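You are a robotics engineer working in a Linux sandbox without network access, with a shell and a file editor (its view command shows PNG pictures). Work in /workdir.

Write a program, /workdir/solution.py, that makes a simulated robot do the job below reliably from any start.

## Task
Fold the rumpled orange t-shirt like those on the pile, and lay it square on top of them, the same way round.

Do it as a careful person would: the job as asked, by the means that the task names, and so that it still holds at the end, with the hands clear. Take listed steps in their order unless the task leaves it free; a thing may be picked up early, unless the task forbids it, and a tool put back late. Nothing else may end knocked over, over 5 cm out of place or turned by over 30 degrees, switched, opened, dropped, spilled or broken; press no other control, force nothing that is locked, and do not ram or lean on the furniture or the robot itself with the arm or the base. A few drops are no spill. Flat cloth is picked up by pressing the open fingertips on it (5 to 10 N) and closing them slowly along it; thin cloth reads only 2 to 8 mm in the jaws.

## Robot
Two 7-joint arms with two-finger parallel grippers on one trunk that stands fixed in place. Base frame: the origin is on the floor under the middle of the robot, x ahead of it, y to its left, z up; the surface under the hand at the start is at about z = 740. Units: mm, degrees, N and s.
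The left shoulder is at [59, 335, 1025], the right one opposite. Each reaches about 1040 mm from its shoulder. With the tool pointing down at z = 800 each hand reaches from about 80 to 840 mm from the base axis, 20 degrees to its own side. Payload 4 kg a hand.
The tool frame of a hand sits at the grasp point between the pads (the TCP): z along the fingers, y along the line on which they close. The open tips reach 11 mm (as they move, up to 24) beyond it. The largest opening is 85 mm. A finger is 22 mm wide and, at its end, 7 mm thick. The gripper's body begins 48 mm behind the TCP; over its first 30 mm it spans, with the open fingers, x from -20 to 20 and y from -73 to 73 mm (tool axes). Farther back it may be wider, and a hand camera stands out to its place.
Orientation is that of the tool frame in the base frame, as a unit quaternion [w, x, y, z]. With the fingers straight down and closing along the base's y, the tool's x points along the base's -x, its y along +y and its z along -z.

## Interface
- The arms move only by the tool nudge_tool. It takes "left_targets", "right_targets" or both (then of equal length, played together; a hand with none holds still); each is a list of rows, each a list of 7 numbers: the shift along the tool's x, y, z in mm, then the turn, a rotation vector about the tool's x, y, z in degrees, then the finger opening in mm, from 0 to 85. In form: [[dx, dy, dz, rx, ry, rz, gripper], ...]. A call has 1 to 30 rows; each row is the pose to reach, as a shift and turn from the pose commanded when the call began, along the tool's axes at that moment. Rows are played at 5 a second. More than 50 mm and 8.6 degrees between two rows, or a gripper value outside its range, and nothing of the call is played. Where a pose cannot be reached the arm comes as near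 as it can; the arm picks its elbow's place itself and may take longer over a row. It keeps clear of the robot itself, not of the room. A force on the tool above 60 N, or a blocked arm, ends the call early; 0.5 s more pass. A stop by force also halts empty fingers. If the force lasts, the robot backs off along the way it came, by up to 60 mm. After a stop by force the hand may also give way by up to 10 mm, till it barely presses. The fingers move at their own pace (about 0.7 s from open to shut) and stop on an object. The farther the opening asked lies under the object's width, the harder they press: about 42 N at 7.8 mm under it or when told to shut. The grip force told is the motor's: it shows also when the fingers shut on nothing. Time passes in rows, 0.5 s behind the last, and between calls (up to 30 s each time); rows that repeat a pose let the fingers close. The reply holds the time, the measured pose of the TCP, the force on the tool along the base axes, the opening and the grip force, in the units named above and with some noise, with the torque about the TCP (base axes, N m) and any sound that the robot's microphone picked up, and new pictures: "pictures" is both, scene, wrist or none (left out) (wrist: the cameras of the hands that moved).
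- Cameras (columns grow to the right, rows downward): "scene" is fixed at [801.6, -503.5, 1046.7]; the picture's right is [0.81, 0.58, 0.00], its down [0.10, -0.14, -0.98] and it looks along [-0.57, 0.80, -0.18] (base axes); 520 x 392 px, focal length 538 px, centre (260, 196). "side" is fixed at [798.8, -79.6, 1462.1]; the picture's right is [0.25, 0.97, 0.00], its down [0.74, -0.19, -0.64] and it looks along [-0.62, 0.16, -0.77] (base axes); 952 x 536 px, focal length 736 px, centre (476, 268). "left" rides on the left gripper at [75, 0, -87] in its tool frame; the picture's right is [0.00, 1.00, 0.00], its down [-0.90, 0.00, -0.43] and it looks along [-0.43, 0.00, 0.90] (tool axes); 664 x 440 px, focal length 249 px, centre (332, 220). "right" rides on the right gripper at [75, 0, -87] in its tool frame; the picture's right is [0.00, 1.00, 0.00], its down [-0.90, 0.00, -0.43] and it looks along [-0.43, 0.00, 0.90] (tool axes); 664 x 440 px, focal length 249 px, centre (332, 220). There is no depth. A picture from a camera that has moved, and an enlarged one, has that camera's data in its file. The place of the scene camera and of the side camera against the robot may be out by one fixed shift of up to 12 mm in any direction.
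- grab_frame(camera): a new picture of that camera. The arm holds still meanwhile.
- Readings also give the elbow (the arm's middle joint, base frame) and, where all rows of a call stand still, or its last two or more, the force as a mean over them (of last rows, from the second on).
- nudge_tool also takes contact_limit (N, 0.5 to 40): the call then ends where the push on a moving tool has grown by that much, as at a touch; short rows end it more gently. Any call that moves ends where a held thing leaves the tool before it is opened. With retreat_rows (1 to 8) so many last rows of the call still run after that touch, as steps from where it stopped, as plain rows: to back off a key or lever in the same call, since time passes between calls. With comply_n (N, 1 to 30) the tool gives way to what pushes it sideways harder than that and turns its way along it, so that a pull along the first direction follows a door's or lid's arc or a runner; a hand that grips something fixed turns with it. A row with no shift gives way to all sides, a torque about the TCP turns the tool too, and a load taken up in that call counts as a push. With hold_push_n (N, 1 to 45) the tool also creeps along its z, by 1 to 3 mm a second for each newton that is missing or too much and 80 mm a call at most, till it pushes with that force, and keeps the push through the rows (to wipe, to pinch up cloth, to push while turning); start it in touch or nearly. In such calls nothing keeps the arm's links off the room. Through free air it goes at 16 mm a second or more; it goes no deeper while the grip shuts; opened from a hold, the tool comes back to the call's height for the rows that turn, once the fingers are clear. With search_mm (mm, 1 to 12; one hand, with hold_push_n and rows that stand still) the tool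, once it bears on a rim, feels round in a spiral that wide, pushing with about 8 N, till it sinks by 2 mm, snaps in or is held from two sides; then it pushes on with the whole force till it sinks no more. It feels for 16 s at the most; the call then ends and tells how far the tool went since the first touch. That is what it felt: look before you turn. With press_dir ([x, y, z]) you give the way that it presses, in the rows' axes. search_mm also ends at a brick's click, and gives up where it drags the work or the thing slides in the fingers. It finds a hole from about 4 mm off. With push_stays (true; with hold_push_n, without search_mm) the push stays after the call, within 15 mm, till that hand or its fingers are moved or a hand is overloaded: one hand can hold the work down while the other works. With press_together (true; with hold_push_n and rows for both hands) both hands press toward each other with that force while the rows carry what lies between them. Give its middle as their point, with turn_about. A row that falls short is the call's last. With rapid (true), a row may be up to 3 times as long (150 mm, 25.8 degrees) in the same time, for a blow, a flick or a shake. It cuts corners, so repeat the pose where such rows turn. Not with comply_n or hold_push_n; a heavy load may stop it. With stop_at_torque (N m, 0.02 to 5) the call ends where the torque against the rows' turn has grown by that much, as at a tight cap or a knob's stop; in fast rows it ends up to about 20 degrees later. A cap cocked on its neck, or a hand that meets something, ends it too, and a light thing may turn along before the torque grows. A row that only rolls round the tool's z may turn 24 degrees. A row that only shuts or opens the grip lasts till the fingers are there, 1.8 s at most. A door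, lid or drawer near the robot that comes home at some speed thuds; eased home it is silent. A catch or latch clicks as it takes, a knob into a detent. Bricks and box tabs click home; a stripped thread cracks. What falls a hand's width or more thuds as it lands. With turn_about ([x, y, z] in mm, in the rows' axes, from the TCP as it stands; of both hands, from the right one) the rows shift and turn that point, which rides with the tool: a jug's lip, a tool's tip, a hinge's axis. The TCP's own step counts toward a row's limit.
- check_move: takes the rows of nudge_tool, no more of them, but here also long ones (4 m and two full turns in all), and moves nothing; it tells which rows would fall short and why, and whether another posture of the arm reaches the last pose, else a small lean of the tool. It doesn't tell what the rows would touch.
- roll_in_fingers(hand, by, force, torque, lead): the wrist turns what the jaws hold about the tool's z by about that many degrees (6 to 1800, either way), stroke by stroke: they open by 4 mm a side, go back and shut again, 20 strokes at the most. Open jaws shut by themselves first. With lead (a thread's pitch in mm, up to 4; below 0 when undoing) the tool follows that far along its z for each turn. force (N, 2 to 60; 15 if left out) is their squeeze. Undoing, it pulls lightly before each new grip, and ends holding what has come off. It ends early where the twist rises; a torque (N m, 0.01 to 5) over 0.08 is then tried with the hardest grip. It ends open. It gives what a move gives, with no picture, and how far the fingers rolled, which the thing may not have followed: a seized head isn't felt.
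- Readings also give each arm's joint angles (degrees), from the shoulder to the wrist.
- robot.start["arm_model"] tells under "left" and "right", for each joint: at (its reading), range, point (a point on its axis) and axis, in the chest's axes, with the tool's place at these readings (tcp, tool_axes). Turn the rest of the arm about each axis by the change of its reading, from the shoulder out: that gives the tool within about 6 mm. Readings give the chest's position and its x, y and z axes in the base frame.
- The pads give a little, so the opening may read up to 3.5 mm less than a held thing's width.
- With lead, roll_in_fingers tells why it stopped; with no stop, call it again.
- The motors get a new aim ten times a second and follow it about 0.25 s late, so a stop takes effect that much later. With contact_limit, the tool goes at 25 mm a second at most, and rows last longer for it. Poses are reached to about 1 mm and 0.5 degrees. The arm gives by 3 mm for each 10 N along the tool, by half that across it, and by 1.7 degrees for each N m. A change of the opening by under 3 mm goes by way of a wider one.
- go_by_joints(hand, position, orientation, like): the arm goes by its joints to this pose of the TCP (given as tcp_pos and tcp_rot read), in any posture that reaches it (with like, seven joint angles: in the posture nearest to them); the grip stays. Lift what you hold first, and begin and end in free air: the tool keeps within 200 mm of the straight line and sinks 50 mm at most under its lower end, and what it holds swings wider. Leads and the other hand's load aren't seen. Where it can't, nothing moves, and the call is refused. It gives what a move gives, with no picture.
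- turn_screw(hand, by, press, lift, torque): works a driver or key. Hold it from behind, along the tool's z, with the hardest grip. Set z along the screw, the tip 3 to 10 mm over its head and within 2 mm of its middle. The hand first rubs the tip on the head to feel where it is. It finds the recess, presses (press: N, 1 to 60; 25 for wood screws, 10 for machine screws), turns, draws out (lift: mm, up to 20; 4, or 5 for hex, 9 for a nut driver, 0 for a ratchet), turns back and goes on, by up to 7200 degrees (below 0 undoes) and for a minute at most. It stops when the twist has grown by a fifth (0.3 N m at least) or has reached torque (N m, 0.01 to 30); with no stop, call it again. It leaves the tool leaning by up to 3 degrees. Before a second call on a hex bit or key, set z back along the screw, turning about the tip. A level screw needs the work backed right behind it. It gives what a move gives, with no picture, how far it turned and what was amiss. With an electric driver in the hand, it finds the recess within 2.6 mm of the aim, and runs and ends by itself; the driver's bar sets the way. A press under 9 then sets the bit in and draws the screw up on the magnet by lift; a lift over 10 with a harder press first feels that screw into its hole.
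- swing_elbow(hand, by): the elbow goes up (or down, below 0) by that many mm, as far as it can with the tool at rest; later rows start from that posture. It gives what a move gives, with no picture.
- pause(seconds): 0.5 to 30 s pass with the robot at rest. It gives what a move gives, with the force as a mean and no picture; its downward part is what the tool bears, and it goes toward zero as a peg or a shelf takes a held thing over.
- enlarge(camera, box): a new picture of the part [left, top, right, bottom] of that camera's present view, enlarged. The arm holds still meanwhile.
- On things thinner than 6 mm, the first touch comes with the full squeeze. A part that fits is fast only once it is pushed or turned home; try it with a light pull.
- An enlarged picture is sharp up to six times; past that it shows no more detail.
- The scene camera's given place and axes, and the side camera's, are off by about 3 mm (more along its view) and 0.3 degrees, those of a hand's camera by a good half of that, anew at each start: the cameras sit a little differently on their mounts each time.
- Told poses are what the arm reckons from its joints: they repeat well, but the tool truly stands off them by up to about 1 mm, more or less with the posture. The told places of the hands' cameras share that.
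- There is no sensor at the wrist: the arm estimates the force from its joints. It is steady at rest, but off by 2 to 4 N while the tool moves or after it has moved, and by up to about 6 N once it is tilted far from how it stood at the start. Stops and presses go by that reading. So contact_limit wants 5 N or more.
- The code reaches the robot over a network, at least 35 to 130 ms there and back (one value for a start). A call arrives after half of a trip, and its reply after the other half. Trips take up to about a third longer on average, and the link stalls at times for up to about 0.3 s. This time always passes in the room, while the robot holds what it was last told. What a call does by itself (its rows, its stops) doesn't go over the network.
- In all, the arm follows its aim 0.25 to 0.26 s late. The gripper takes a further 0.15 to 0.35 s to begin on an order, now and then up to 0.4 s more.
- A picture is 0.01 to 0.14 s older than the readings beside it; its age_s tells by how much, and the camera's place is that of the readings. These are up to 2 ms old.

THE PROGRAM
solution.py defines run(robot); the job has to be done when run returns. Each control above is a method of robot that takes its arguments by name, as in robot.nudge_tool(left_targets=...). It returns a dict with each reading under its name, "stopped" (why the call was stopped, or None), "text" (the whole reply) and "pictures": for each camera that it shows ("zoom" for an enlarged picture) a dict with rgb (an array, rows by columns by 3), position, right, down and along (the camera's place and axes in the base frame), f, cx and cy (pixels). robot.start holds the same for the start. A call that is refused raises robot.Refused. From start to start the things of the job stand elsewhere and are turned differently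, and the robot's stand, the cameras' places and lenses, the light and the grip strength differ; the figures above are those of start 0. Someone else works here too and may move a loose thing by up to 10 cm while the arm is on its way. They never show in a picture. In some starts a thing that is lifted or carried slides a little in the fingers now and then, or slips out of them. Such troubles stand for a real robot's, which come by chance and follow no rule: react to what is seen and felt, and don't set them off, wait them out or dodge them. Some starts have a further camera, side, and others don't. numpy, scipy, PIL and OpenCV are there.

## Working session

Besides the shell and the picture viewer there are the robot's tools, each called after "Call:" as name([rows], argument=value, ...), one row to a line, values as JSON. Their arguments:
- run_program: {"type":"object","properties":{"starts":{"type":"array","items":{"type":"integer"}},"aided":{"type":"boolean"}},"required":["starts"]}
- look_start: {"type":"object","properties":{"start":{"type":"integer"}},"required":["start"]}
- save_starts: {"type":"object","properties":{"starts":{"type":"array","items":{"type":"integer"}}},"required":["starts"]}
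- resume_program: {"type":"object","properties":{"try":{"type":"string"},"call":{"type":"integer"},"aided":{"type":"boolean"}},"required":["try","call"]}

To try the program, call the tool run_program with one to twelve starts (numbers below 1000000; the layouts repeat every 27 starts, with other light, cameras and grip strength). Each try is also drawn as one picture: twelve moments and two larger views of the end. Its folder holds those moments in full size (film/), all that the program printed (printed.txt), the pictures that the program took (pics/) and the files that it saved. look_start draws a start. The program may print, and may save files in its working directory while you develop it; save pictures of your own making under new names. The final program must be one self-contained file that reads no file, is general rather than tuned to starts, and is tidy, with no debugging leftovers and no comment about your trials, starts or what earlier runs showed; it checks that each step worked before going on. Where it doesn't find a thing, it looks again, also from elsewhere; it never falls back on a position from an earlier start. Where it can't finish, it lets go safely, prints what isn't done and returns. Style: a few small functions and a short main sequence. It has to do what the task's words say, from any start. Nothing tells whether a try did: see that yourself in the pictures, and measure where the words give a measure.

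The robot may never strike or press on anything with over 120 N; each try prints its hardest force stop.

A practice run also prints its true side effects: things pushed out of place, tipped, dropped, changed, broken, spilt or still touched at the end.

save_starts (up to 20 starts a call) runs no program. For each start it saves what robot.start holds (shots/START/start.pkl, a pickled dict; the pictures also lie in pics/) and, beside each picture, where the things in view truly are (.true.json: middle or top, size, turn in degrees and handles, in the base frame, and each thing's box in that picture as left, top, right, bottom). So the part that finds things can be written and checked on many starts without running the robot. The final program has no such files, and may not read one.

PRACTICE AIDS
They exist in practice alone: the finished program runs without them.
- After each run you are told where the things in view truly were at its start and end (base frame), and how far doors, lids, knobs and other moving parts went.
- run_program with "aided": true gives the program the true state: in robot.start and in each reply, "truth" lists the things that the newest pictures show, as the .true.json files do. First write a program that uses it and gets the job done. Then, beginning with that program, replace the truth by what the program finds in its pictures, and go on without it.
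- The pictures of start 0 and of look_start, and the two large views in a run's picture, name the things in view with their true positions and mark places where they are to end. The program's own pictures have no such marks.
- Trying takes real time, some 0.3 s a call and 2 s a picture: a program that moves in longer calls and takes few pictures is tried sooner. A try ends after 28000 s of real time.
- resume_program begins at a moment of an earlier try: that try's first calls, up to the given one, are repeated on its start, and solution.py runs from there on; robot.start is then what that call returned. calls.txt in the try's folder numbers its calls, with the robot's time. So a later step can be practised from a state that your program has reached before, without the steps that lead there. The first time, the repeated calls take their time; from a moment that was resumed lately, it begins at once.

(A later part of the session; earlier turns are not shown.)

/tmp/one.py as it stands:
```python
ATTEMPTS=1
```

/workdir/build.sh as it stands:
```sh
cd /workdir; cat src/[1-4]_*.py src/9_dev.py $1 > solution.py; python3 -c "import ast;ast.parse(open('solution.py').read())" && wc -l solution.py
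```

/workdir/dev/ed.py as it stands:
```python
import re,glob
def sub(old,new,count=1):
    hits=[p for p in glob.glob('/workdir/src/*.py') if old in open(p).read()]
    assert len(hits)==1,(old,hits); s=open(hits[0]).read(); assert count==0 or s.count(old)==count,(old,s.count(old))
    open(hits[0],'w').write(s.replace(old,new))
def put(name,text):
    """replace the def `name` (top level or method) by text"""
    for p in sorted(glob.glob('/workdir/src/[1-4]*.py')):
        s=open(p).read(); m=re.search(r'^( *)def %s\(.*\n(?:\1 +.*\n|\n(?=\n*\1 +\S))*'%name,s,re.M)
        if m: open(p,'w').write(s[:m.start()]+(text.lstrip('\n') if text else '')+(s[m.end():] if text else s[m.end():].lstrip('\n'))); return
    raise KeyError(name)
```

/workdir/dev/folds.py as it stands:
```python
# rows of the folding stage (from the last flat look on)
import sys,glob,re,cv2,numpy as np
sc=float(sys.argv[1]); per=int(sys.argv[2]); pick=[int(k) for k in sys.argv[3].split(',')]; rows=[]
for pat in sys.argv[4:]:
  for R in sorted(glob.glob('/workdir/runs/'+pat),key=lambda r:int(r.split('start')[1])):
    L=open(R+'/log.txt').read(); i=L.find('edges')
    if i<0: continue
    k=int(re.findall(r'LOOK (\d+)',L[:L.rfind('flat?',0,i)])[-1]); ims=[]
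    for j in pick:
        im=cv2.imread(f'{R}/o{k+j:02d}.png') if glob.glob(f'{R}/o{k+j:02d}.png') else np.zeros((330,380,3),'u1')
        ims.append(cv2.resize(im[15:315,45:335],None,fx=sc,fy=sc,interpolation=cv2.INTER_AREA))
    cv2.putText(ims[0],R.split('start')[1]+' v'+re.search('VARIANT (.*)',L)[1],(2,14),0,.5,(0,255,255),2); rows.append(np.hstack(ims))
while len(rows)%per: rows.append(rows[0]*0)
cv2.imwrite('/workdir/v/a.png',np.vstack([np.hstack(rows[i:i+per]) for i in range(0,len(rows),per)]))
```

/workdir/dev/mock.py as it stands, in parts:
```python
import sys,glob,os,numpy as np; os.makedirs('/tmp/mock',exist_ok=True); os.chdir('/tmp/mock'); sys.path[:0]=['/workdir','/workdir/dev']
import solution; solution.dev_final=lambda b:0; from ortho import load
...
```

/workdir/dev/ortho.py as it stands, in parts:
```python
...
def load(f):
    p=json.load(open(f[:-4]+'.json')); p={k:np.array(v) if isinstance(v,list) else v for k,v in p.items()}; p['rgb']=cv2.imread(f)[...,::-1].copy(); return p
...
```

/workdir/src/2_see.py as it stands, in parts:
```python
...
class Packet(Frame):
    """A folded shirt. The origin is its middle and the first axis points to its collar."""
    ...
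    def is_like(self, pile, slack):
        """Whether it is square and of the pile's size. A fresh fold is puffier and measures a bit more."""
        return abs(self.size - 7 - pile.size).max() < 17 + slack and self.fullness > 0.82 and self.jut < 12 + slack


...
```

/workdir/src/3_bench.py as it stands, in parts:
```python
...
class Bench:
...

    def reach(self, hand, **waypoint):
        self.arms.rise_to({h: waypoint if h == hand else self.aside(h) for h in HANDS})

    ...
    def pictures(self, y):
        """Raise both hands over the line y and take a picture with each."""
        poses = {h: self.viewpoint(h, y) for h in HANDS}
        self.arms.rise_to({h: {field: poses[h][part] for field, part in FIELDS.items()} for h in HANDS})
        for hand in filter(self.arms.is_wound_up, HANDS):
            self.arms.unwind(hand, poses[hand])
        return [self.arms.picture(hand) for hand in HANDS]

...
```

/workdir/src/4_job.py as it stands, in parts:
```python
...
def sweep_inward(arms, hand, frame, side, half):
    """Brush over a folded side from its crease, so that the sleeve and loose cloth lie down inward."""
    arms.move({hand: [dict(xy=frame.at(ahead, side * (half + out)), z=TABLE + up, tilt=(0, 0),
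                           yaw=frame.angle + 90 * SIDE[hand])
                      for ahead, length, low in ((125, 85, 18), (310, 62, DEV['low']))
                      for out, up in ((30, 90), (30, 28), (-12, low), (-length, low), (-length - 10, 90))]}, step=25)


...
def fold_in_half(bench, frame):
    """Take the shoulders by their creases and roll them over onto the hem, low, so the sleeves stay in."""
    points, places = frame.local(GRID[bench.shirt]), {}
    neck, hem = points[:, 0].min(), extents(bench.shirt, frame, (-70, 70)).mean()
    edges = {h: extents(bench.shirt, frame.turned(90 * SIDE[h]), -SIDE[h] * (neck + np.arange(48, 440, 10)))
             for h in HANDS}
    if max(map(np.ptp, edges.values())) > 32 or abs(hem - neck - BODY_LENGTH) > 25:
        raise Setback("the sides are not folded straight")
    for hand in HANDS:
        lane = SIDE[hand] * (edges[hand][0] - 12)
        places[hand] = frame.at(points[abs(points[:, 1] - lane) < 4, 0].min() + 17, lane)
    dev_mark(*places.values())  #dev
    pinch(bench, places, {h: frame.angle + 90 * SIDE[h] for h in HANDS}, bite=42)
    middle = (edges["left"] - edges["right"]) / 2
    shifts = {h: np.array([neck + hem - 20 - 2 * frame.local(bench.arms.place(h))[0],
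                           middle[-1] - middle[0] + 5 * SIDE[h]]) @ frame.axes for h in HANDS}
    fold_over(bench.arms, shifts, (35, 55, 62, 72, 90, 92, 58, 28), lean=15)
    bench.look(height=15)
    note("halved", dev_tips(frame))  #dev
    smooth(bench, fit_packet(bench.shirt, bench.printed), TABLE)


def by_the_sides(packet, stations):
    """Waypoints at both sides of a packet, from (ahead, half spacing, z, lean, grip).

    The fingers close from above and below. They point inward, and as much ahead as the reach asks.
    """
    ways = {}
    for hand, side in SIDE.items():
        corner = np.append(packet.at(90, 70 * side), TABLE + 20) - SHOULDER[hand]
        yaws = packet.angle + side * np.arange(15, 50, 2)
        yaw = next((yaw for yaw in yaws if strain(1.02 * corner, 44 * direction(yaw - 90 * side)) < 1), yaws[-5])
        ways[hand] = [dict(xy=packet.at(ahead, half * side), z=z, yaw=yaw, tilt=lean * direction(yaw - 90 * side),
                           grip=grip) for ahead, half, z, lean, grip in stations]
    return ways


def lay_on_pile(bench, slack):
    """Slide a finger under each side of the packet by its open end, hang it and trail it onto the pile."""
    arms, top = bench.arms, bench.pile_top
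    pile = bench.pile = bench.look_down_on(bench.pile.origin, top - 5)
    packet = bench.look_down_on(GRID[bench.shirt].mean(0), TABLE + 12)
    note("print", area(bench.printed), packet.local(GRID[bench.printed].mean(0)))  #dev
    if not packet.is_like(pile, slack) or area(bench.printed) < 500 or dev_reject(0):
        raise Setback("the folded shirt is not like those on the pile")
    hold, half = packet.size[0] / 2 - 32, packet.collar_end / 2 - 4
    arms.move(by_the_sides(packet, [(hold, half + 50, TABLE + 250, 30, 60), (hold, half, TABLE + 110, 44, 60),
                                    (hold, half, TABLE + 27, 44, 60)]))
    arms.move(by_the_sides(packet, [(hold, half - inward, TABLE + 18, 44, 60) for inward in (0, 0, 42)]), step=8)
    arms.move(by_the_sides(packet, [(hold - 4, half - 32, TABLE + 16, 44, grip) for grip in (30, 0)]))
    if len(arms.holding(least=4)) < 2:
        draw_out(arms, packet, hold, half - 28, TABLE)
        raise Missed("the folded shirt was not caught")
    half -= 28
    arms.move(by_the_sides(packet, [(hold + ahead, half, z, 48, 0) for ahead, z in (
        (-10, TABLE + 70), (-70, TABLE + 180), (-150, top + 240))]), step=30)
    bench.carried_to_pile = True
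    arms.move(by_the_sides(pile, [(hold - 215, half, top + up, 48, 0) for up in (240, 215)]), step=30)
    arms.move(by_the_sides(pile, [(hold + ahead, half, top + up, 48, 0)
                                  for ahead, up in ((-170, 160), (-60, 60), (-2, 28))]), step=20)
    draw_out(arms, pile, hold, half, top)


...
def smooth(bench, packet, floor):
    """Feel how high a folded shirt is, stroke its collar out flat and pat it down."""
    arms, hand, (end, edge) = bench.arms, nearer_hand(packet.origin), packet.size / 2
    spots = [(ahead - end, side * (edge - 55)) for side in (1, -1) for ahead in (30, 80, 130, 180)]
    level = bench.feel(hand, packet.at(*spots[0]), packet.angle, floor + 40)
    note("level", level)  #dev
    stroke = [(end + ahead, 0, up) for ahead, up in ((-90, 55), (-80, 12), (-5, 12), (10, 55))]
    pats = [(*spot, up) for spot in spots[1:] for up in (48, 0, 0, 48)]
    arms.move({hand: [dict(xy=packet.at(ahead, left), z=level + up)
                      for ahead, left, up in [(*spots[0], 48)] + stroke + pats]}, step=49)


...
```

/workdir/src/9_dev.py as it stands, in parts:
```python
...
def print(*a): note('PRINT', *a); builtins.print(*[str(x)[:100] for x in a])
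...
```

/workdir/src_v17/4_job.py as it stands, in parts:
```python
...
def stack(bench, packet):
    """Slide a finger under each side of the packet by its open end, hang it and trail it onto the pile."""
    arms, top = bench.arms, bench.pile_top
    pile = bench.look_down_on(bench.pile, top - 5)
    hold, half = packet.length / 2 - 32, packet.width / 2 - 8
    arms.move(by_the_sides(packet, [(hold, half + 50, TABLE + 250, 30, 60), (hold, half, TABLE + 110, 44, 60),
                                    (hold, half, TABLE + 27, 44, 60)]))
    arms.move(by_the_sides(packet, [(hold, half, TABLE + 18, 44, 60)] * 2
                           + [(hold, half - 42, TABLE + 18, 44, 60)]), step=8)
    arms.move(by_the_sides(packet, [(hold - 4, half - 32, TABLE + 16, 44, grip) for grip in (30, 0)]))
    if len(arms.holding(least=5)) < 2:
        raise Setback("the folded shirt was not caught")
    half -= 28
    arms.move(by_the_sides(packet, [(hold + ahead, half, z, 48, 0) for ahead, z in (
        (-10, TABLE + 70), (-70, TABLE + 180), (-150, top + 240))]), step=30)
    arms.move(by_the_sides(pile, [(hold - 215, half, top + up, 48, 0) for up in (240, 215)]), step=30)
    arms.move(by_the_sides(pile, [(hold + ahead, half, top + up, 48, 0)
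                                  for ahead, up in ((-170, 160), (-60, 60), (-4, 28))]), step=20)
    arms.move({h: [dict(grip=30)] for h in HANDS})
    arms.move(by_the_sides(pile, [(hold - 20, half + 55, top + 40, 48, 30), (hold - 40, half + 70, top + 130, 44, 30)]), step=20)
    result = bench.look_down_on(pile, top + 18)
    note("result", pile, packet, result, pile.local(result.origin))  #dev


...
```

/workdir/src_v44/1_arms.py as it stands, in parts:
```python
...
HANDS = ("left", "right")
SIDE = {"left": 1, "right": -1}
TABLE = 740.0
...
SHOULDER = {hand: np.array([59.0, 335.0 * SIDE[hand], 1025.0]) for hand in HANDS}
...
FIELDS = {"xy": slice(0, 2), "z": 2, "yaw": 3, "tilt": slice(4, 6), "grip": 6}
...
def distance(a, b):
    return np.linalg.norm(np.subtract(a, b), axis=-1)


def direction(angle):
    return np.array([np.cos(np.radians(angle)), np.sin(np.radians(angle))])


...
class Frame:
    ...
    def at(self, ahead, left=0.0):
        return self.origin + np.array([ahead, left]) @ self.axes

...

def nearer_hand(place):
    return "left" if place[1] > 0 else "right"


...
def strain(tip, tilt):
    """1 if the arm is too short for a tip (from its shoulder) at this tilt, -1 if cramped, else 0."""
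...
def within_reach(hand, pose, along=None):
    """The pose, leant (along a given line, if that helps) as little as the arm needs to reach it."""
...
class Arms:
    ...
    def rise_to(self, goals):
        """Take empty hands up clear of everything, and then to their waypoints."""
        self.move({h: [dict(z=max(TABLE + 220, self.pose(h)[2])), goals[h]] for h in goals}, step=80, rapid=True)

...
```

View /workdir/runs/049_start69/film.png

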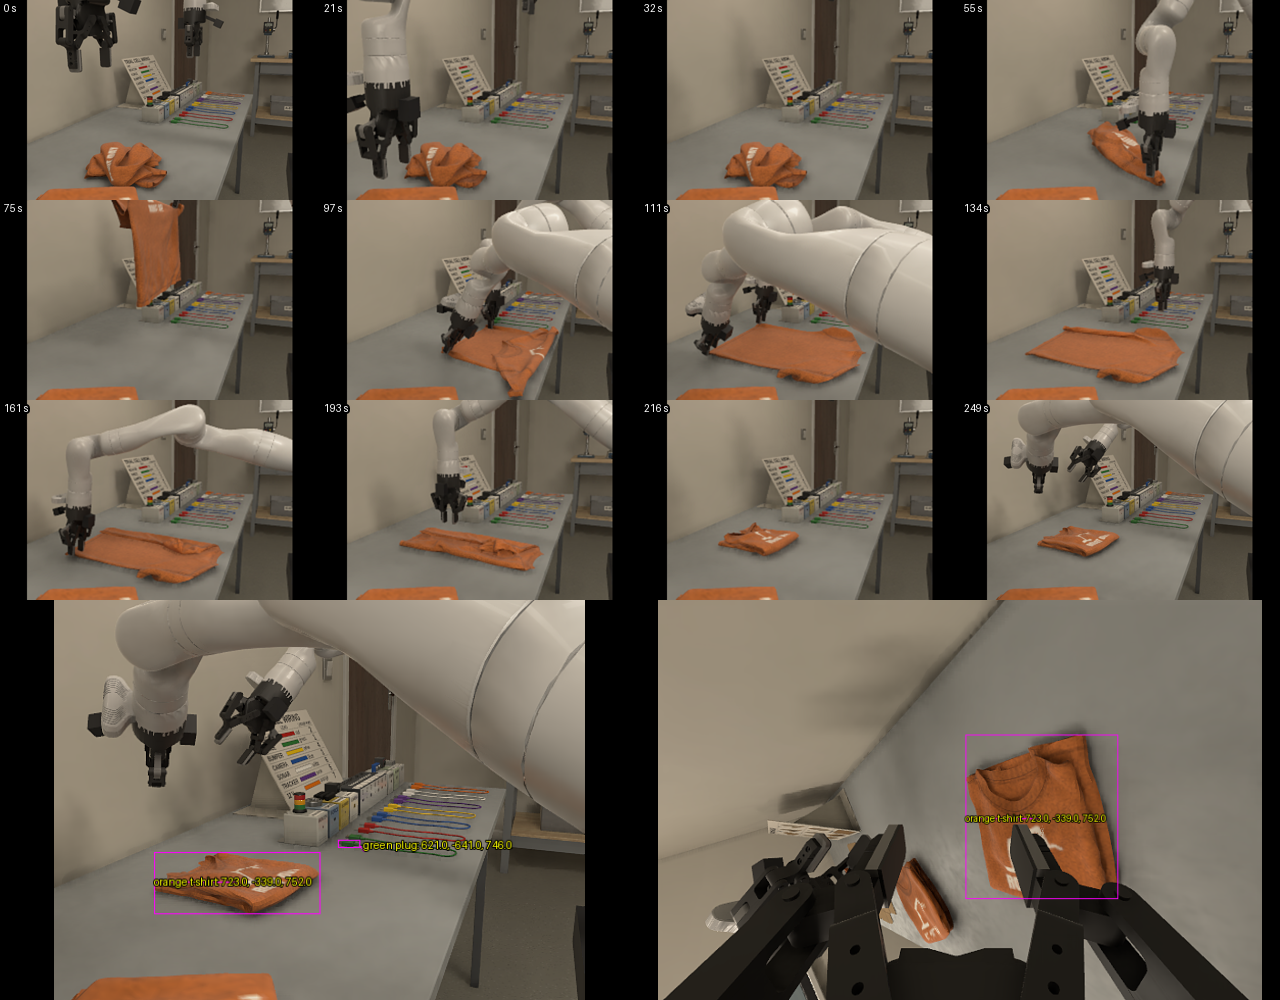

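```bash
cd /workdir && grep -B16 "not caught" runs/049_start61/log.txt | head -11 | cut -c1-130; for R in runs/049_*; do grep -A9 "\] print" $R/log.txt | tail -2 | grep -o " w[0-9.]*" | tr -d '\n'; echo -n " |"; done; python3 dev/folds.py 0.75 2 4,5,7,8 '049_*'
```

```text
[246|1093|104] print 5684.0 [-50.7   9.4]
[252|1096|105]  . nudge   
      l: [756  84 767  16  12 -42  60] F[-0.1, -1.0, 0.2] w60.5 g0.1 q[-1, 66, -7, 62, -49, 49, 15] 
      r: [ 760 -112  766  -14   11   43   60] F[3.1, 2.9, 1.0] w60.5 g0.1 q[-12, 70, -29, 58, -23, 47, 5]
[254|1105|106]  . nudge   
      l: [756  43 760  16  12 -42  60] F[-0.8, 2.0, 5.8] w60.8 g1.5 q[2, 67, -8, 60, -49, 47, 13] 
      r: [758 -74 760 -14  11  42  60] F[1.3, -0.3, 4.6] w60.8 g1.1 q[-8, 71, -28, 58, -23, 45, 2]
[257|1135|107]  . nudge   
      l: [752  52 754  16  12 -43   0] F[1.7, -1.2, 0.7] w4.0 g28.6 q[1, 67, -8, 62, -50, 46, 14] 
      r: [754 -82 754 -14  10  43   0] F[0.7, 2.8, 0.4] w6.0 g28.5 q[-10, 71, -29, 59, -23, 44, 4]
[258|1146|108]  . nudge   
 w7.9 w7.6 | w4.8 w8.0 | w84.7 | w7.5 w6.1 | w7.5 w8.4 | w7.5 w7.2 | w6.9 w8.2 | w6.7 w8.0 | w7.9 w7.9 | w60.0 | w8.0 w7.1 | w7.1 w7.8 |
```

View /workdir/v/a.png

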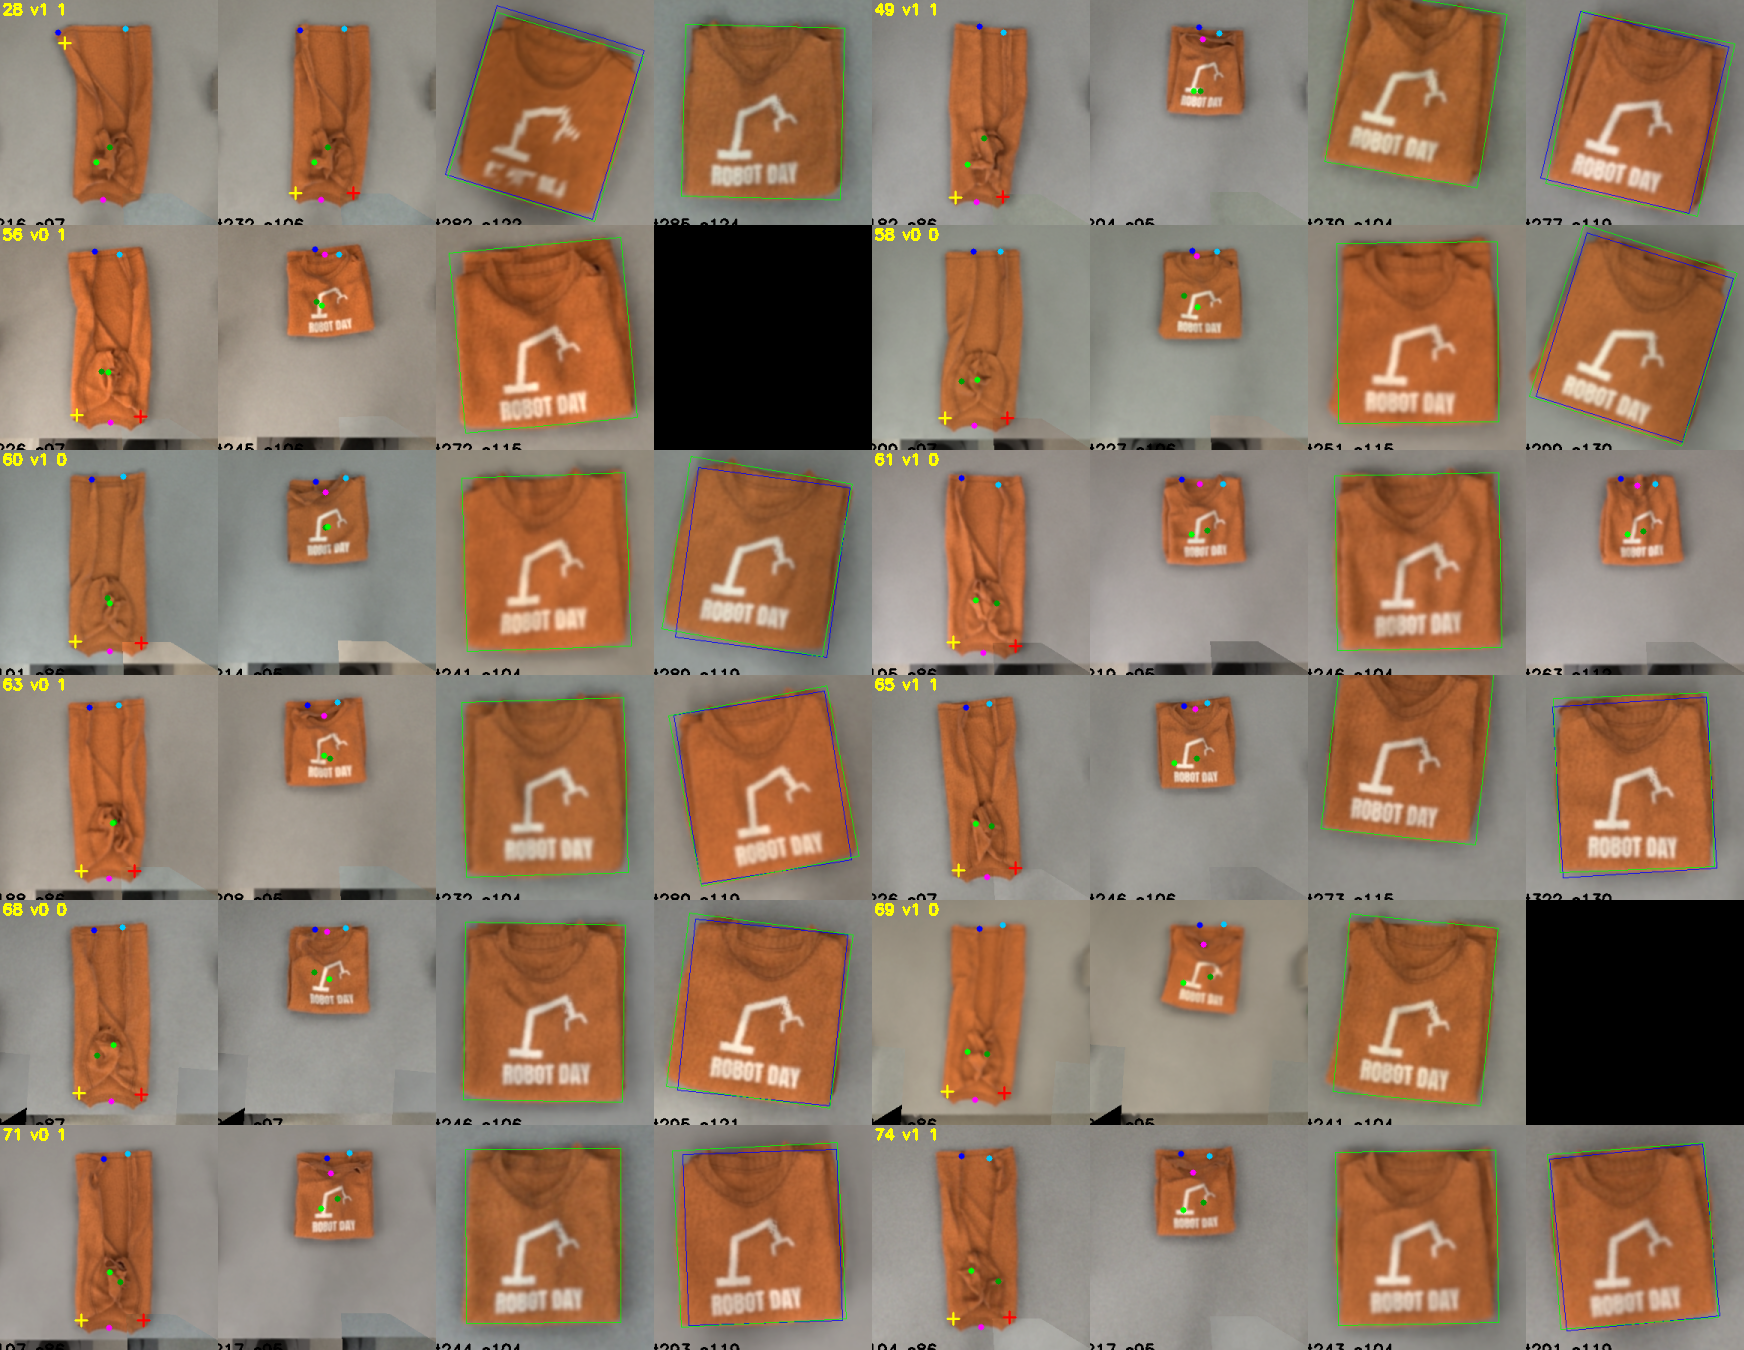

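```bash
cd /workdir && cat > dev/fin.py <<'EOF'
import sys,glob,pickle,re,numpy as np
first=True
for pat in sys.argv[1:]:
 for R in sorted(glob.glob(f'/workdir/runs/{pat}_*/final.pkl')):
  T,P=pickle.load(open(R,'rb'))
  if first: print(P,'\n',T); first=False
  a=np.radians([v for k,v in P.items() if 'turn' in k or 'yaw' in k][0]+90); A=np.array([[np.cos(a),np.sin(a)],[-np.sin(a),np.cos(a)]]); L=lambda p:(np.array(p)[...,:2]-P['centre'][:2])@A.T
  C=L(T['corners']); C=C[np.lexsort((C[:,1]>0,C[:,0]>0))]; al=np.vstack([C,L(T['own_corners']),L(T['neck'])])
  m=re.findall(r'DOWN \d+ \[Packet.*?size=\((.*?)\)',open(R[:-9]+'log.txt').read())[-1]
  print(R.split('/')[-2],C.round().astype(int).tolist(),'span',np.ptp(al,axis=0).round(),'mine',m,'neck',L(T['neck']).round())
EOF
python3 dev/fin.py 049 044
```

```text
{'name': 'folded orange t-shirt', 'centre': [424.0, 302.0, 771.0], 'size': [215.0, 244.0, 21.0], 'yaw': -105.0, 'tilt': 0, 'foot_top_z': [761.0, 781.0]} 
 {'name': 'orange t-shirt', 'centre': [415.0, 306.0, 794.0], 'corners': [[297.0, 230.0, 800.0], [499.0, 177.0, 789.0], [552.0, 364.0, 794.0], [345.0, 435.0, 788.0]], 'top_z': 820.0, 'own_corners': [[552.0, 356.0, 798.0], [514.0, 235.0, 791.0], [392.0, 316.0, 786.0], [384.0, 377.0, 797.0]], 'lies_open': 0.27, 'neck': [526.0, 288.0, 788.0]}
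049_start28 [[-104, -102], [-111, 108], [105, -101], [108, 93]] span [220. 210.] mine [229.4, 216.6] neck [102.  13.]
049_start49 [[-114, -103], [-109, 95], [106, -103], [118, 81]] span [232. 199.] mine [234.8, 207.3] neck [102.  -6.]
049_start58 [[-122, -97], [-109, 109], [116, -95], [119, 81]] span [241. 205.] mine [241. , 213.8] neck [100.   5.]
049_start60 [[-102, -93], [-94, 119], [109, -109], [112, 99]] span [220. 228.] mine [233.7, 217.3] neck [114.   3.]
049_start61 [[-104, -115], [-110, 97], [118, -86], [117, 78]] span [228. 212.] mine [230.3, 207.4] neck [98.  7.]
049_start63 [[-108, -106], [-109, 105], [113, -109], [116, 84]] span [225. 213.] mine [231.3, 214.5] neck [107.  -5.]
049_start65 [[-113, -89], [-101, 102], [116, -105], [113, 95]] span [230. 207.] mine [232.5, 206.8] neck [100.  -6.]
049_start68 [[-113, -97], [-98, 118], [111, -110], [118, 90]] span [231. 228.] mine [233.5, 219.4] neck [102.  -2.]
049_start71 [[-110, -98], [-107, 116], [117, -99], [103, 100]] span [227. 215.] mine [235.3, 219.8] neck [105.  14.]
049_start74 [[-108, -95], [-108, 109], [107, -105], [114, 103]] span [223. 214.] mine [233.8, 210.2] neck [103.   4.]
044_start29 [[-117, -106], [-109, 112], [107, -100], [97, 92]] span [228. 218.] mine [238.1, 217. ] neck [111.   1.]
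044_start32 [[-106, -107], [-101, 113], [115, -101], [116, 100]] span [222. 220.] mine [234.7, 214.1] neck [110.   4.]
044_start35 [[-110, -94], [-93, 119], [116, -92], [118, 84]] span [228. 213.] mine [237.2, 216.5] neck [110.  -6.]
044_start38 [[-111, -104], [-113, 101], [120, -104], [115, 99]] span [233. 205.] mine [233.8, 216.4] neck [100.   0.]
044_start40 [[-115, -102], [-101, 117], [114, -98], [124, 94]] span [239. 219.] mine [240.5, 216.5] neck [98. 16.]
044_start41 [[-114, -94], [-100, 107], [114, -98], [111, 107]] span [228. 206.] mine [231.8, 221.3] neck [107.  -2.]
044_start43 [[-110, -93], [-102, 117], [116, -100], [116, 95]] span [227. 217.] mine [234.4, 220.2] neck [106.   4.]
044_start45 [[-113, -109], [-113, 92], [120, -96], [116, 90]] span [234. 201.] mine [233.7, 203.6] neck [96.  3.]
```

```bash
cd /workdir && cp -r src src_v49 && cat > /tmp/e.py <<'EOF'
import sys; sys.path.insert(0,'/workdir/dev')
from ed import *
put('by_the_sides','''
def by_the_sides(packet, stations):
    """Waypoints at both sides of a packet, from (ahead, half spacing, z, lean, grip).

    The fingers close from above and below. They point inward, and as much ahead as the reach asks.
    A hand that has to lean more stays higher, for the sake of its lower finger.
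    """
    ways = {hand: [] for hand in HANDS}
    for hand, side in SIDE.items():
        corner = np.append(packet.at(80, 70 * side), TABLE + 20) - SHOULDER[hand]
        yaws = packet.angle + side * np.arange(15, 50, 2)
        yaw = next((yaw for yaw in yaws if strain(1.02 * corner, 44 * direction(yaw - 90 * side)) < 1), yaws[-5])
        for ahead, half, z, lean, grip in stations:
            pose = np.array([*packet.at(ahead, half * side), z, yaw, *lean * direction(yaw - 90 * side), grip])
            pose[2] += (0.2 + grip / 150) * distance(within_reach(hand, pose)[4:6], pose[4:6])
            ways[hand].append(waypoint(pose))
    return ways
''')
sub('''def nearer_hand(place):''','''def waypoint(pose):
    return {field: pose[part] for field, part in FIELDS.items()}


def nearer_hand(place):''')
sub('''{h: {field: poses[h][part] for field, part in FIELDS.items()} for h in HANDS}''','''{h: waypoint(poses[h]) for h in HANDS}''')
sub('''    def reach(self, hand, **waypoint):
        self.arms.rise_to({h: waypoint if''','''    def reach(self, hand, **goal):
        self.arms.rise_to({h: goal if''')
sub('''packet.size[0] / 2 - 32, packet.collar_end / 2 - 4''','''packet.size[0] / 2 - 44, packet.collar_end / 2 - 7''')
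sub('''(hold, half, TABLE + 27, 44, 60)''','''(hold, half, TABLE + 40, 44, 60)''')
sub('''(-60, 60), (-2, 28)''','''(-60, 60), (-4, 28)''')
sub('''neck + hem - 20 - 2''','''neck + hem - 35 - 2''')
sub('''((-90, 55), (-80, 12), (-5, 12), (10, 55))''','''((-102, 55), (-92, 12), (-15, 12), (0, 55))''')
sub('''DEV['low']))''','''21))''')
sub('''abs(self.size - 7 - pile.size).max() < 17 + slack''','''abs(self.size - (13, 9) - pile.size).max() < 18 + slack''')
EOF
python3 /tmp/e.py; sh build.sh /tmp/one.py && python3 dev/mock.py 049_start74 2>&1 | tail -3
```

```text
930 solution.py
Setback: the folded shirt is not like those on the pile
Not done: the shirt does not lie neatly folded on the pile.
049_start74 returned
```

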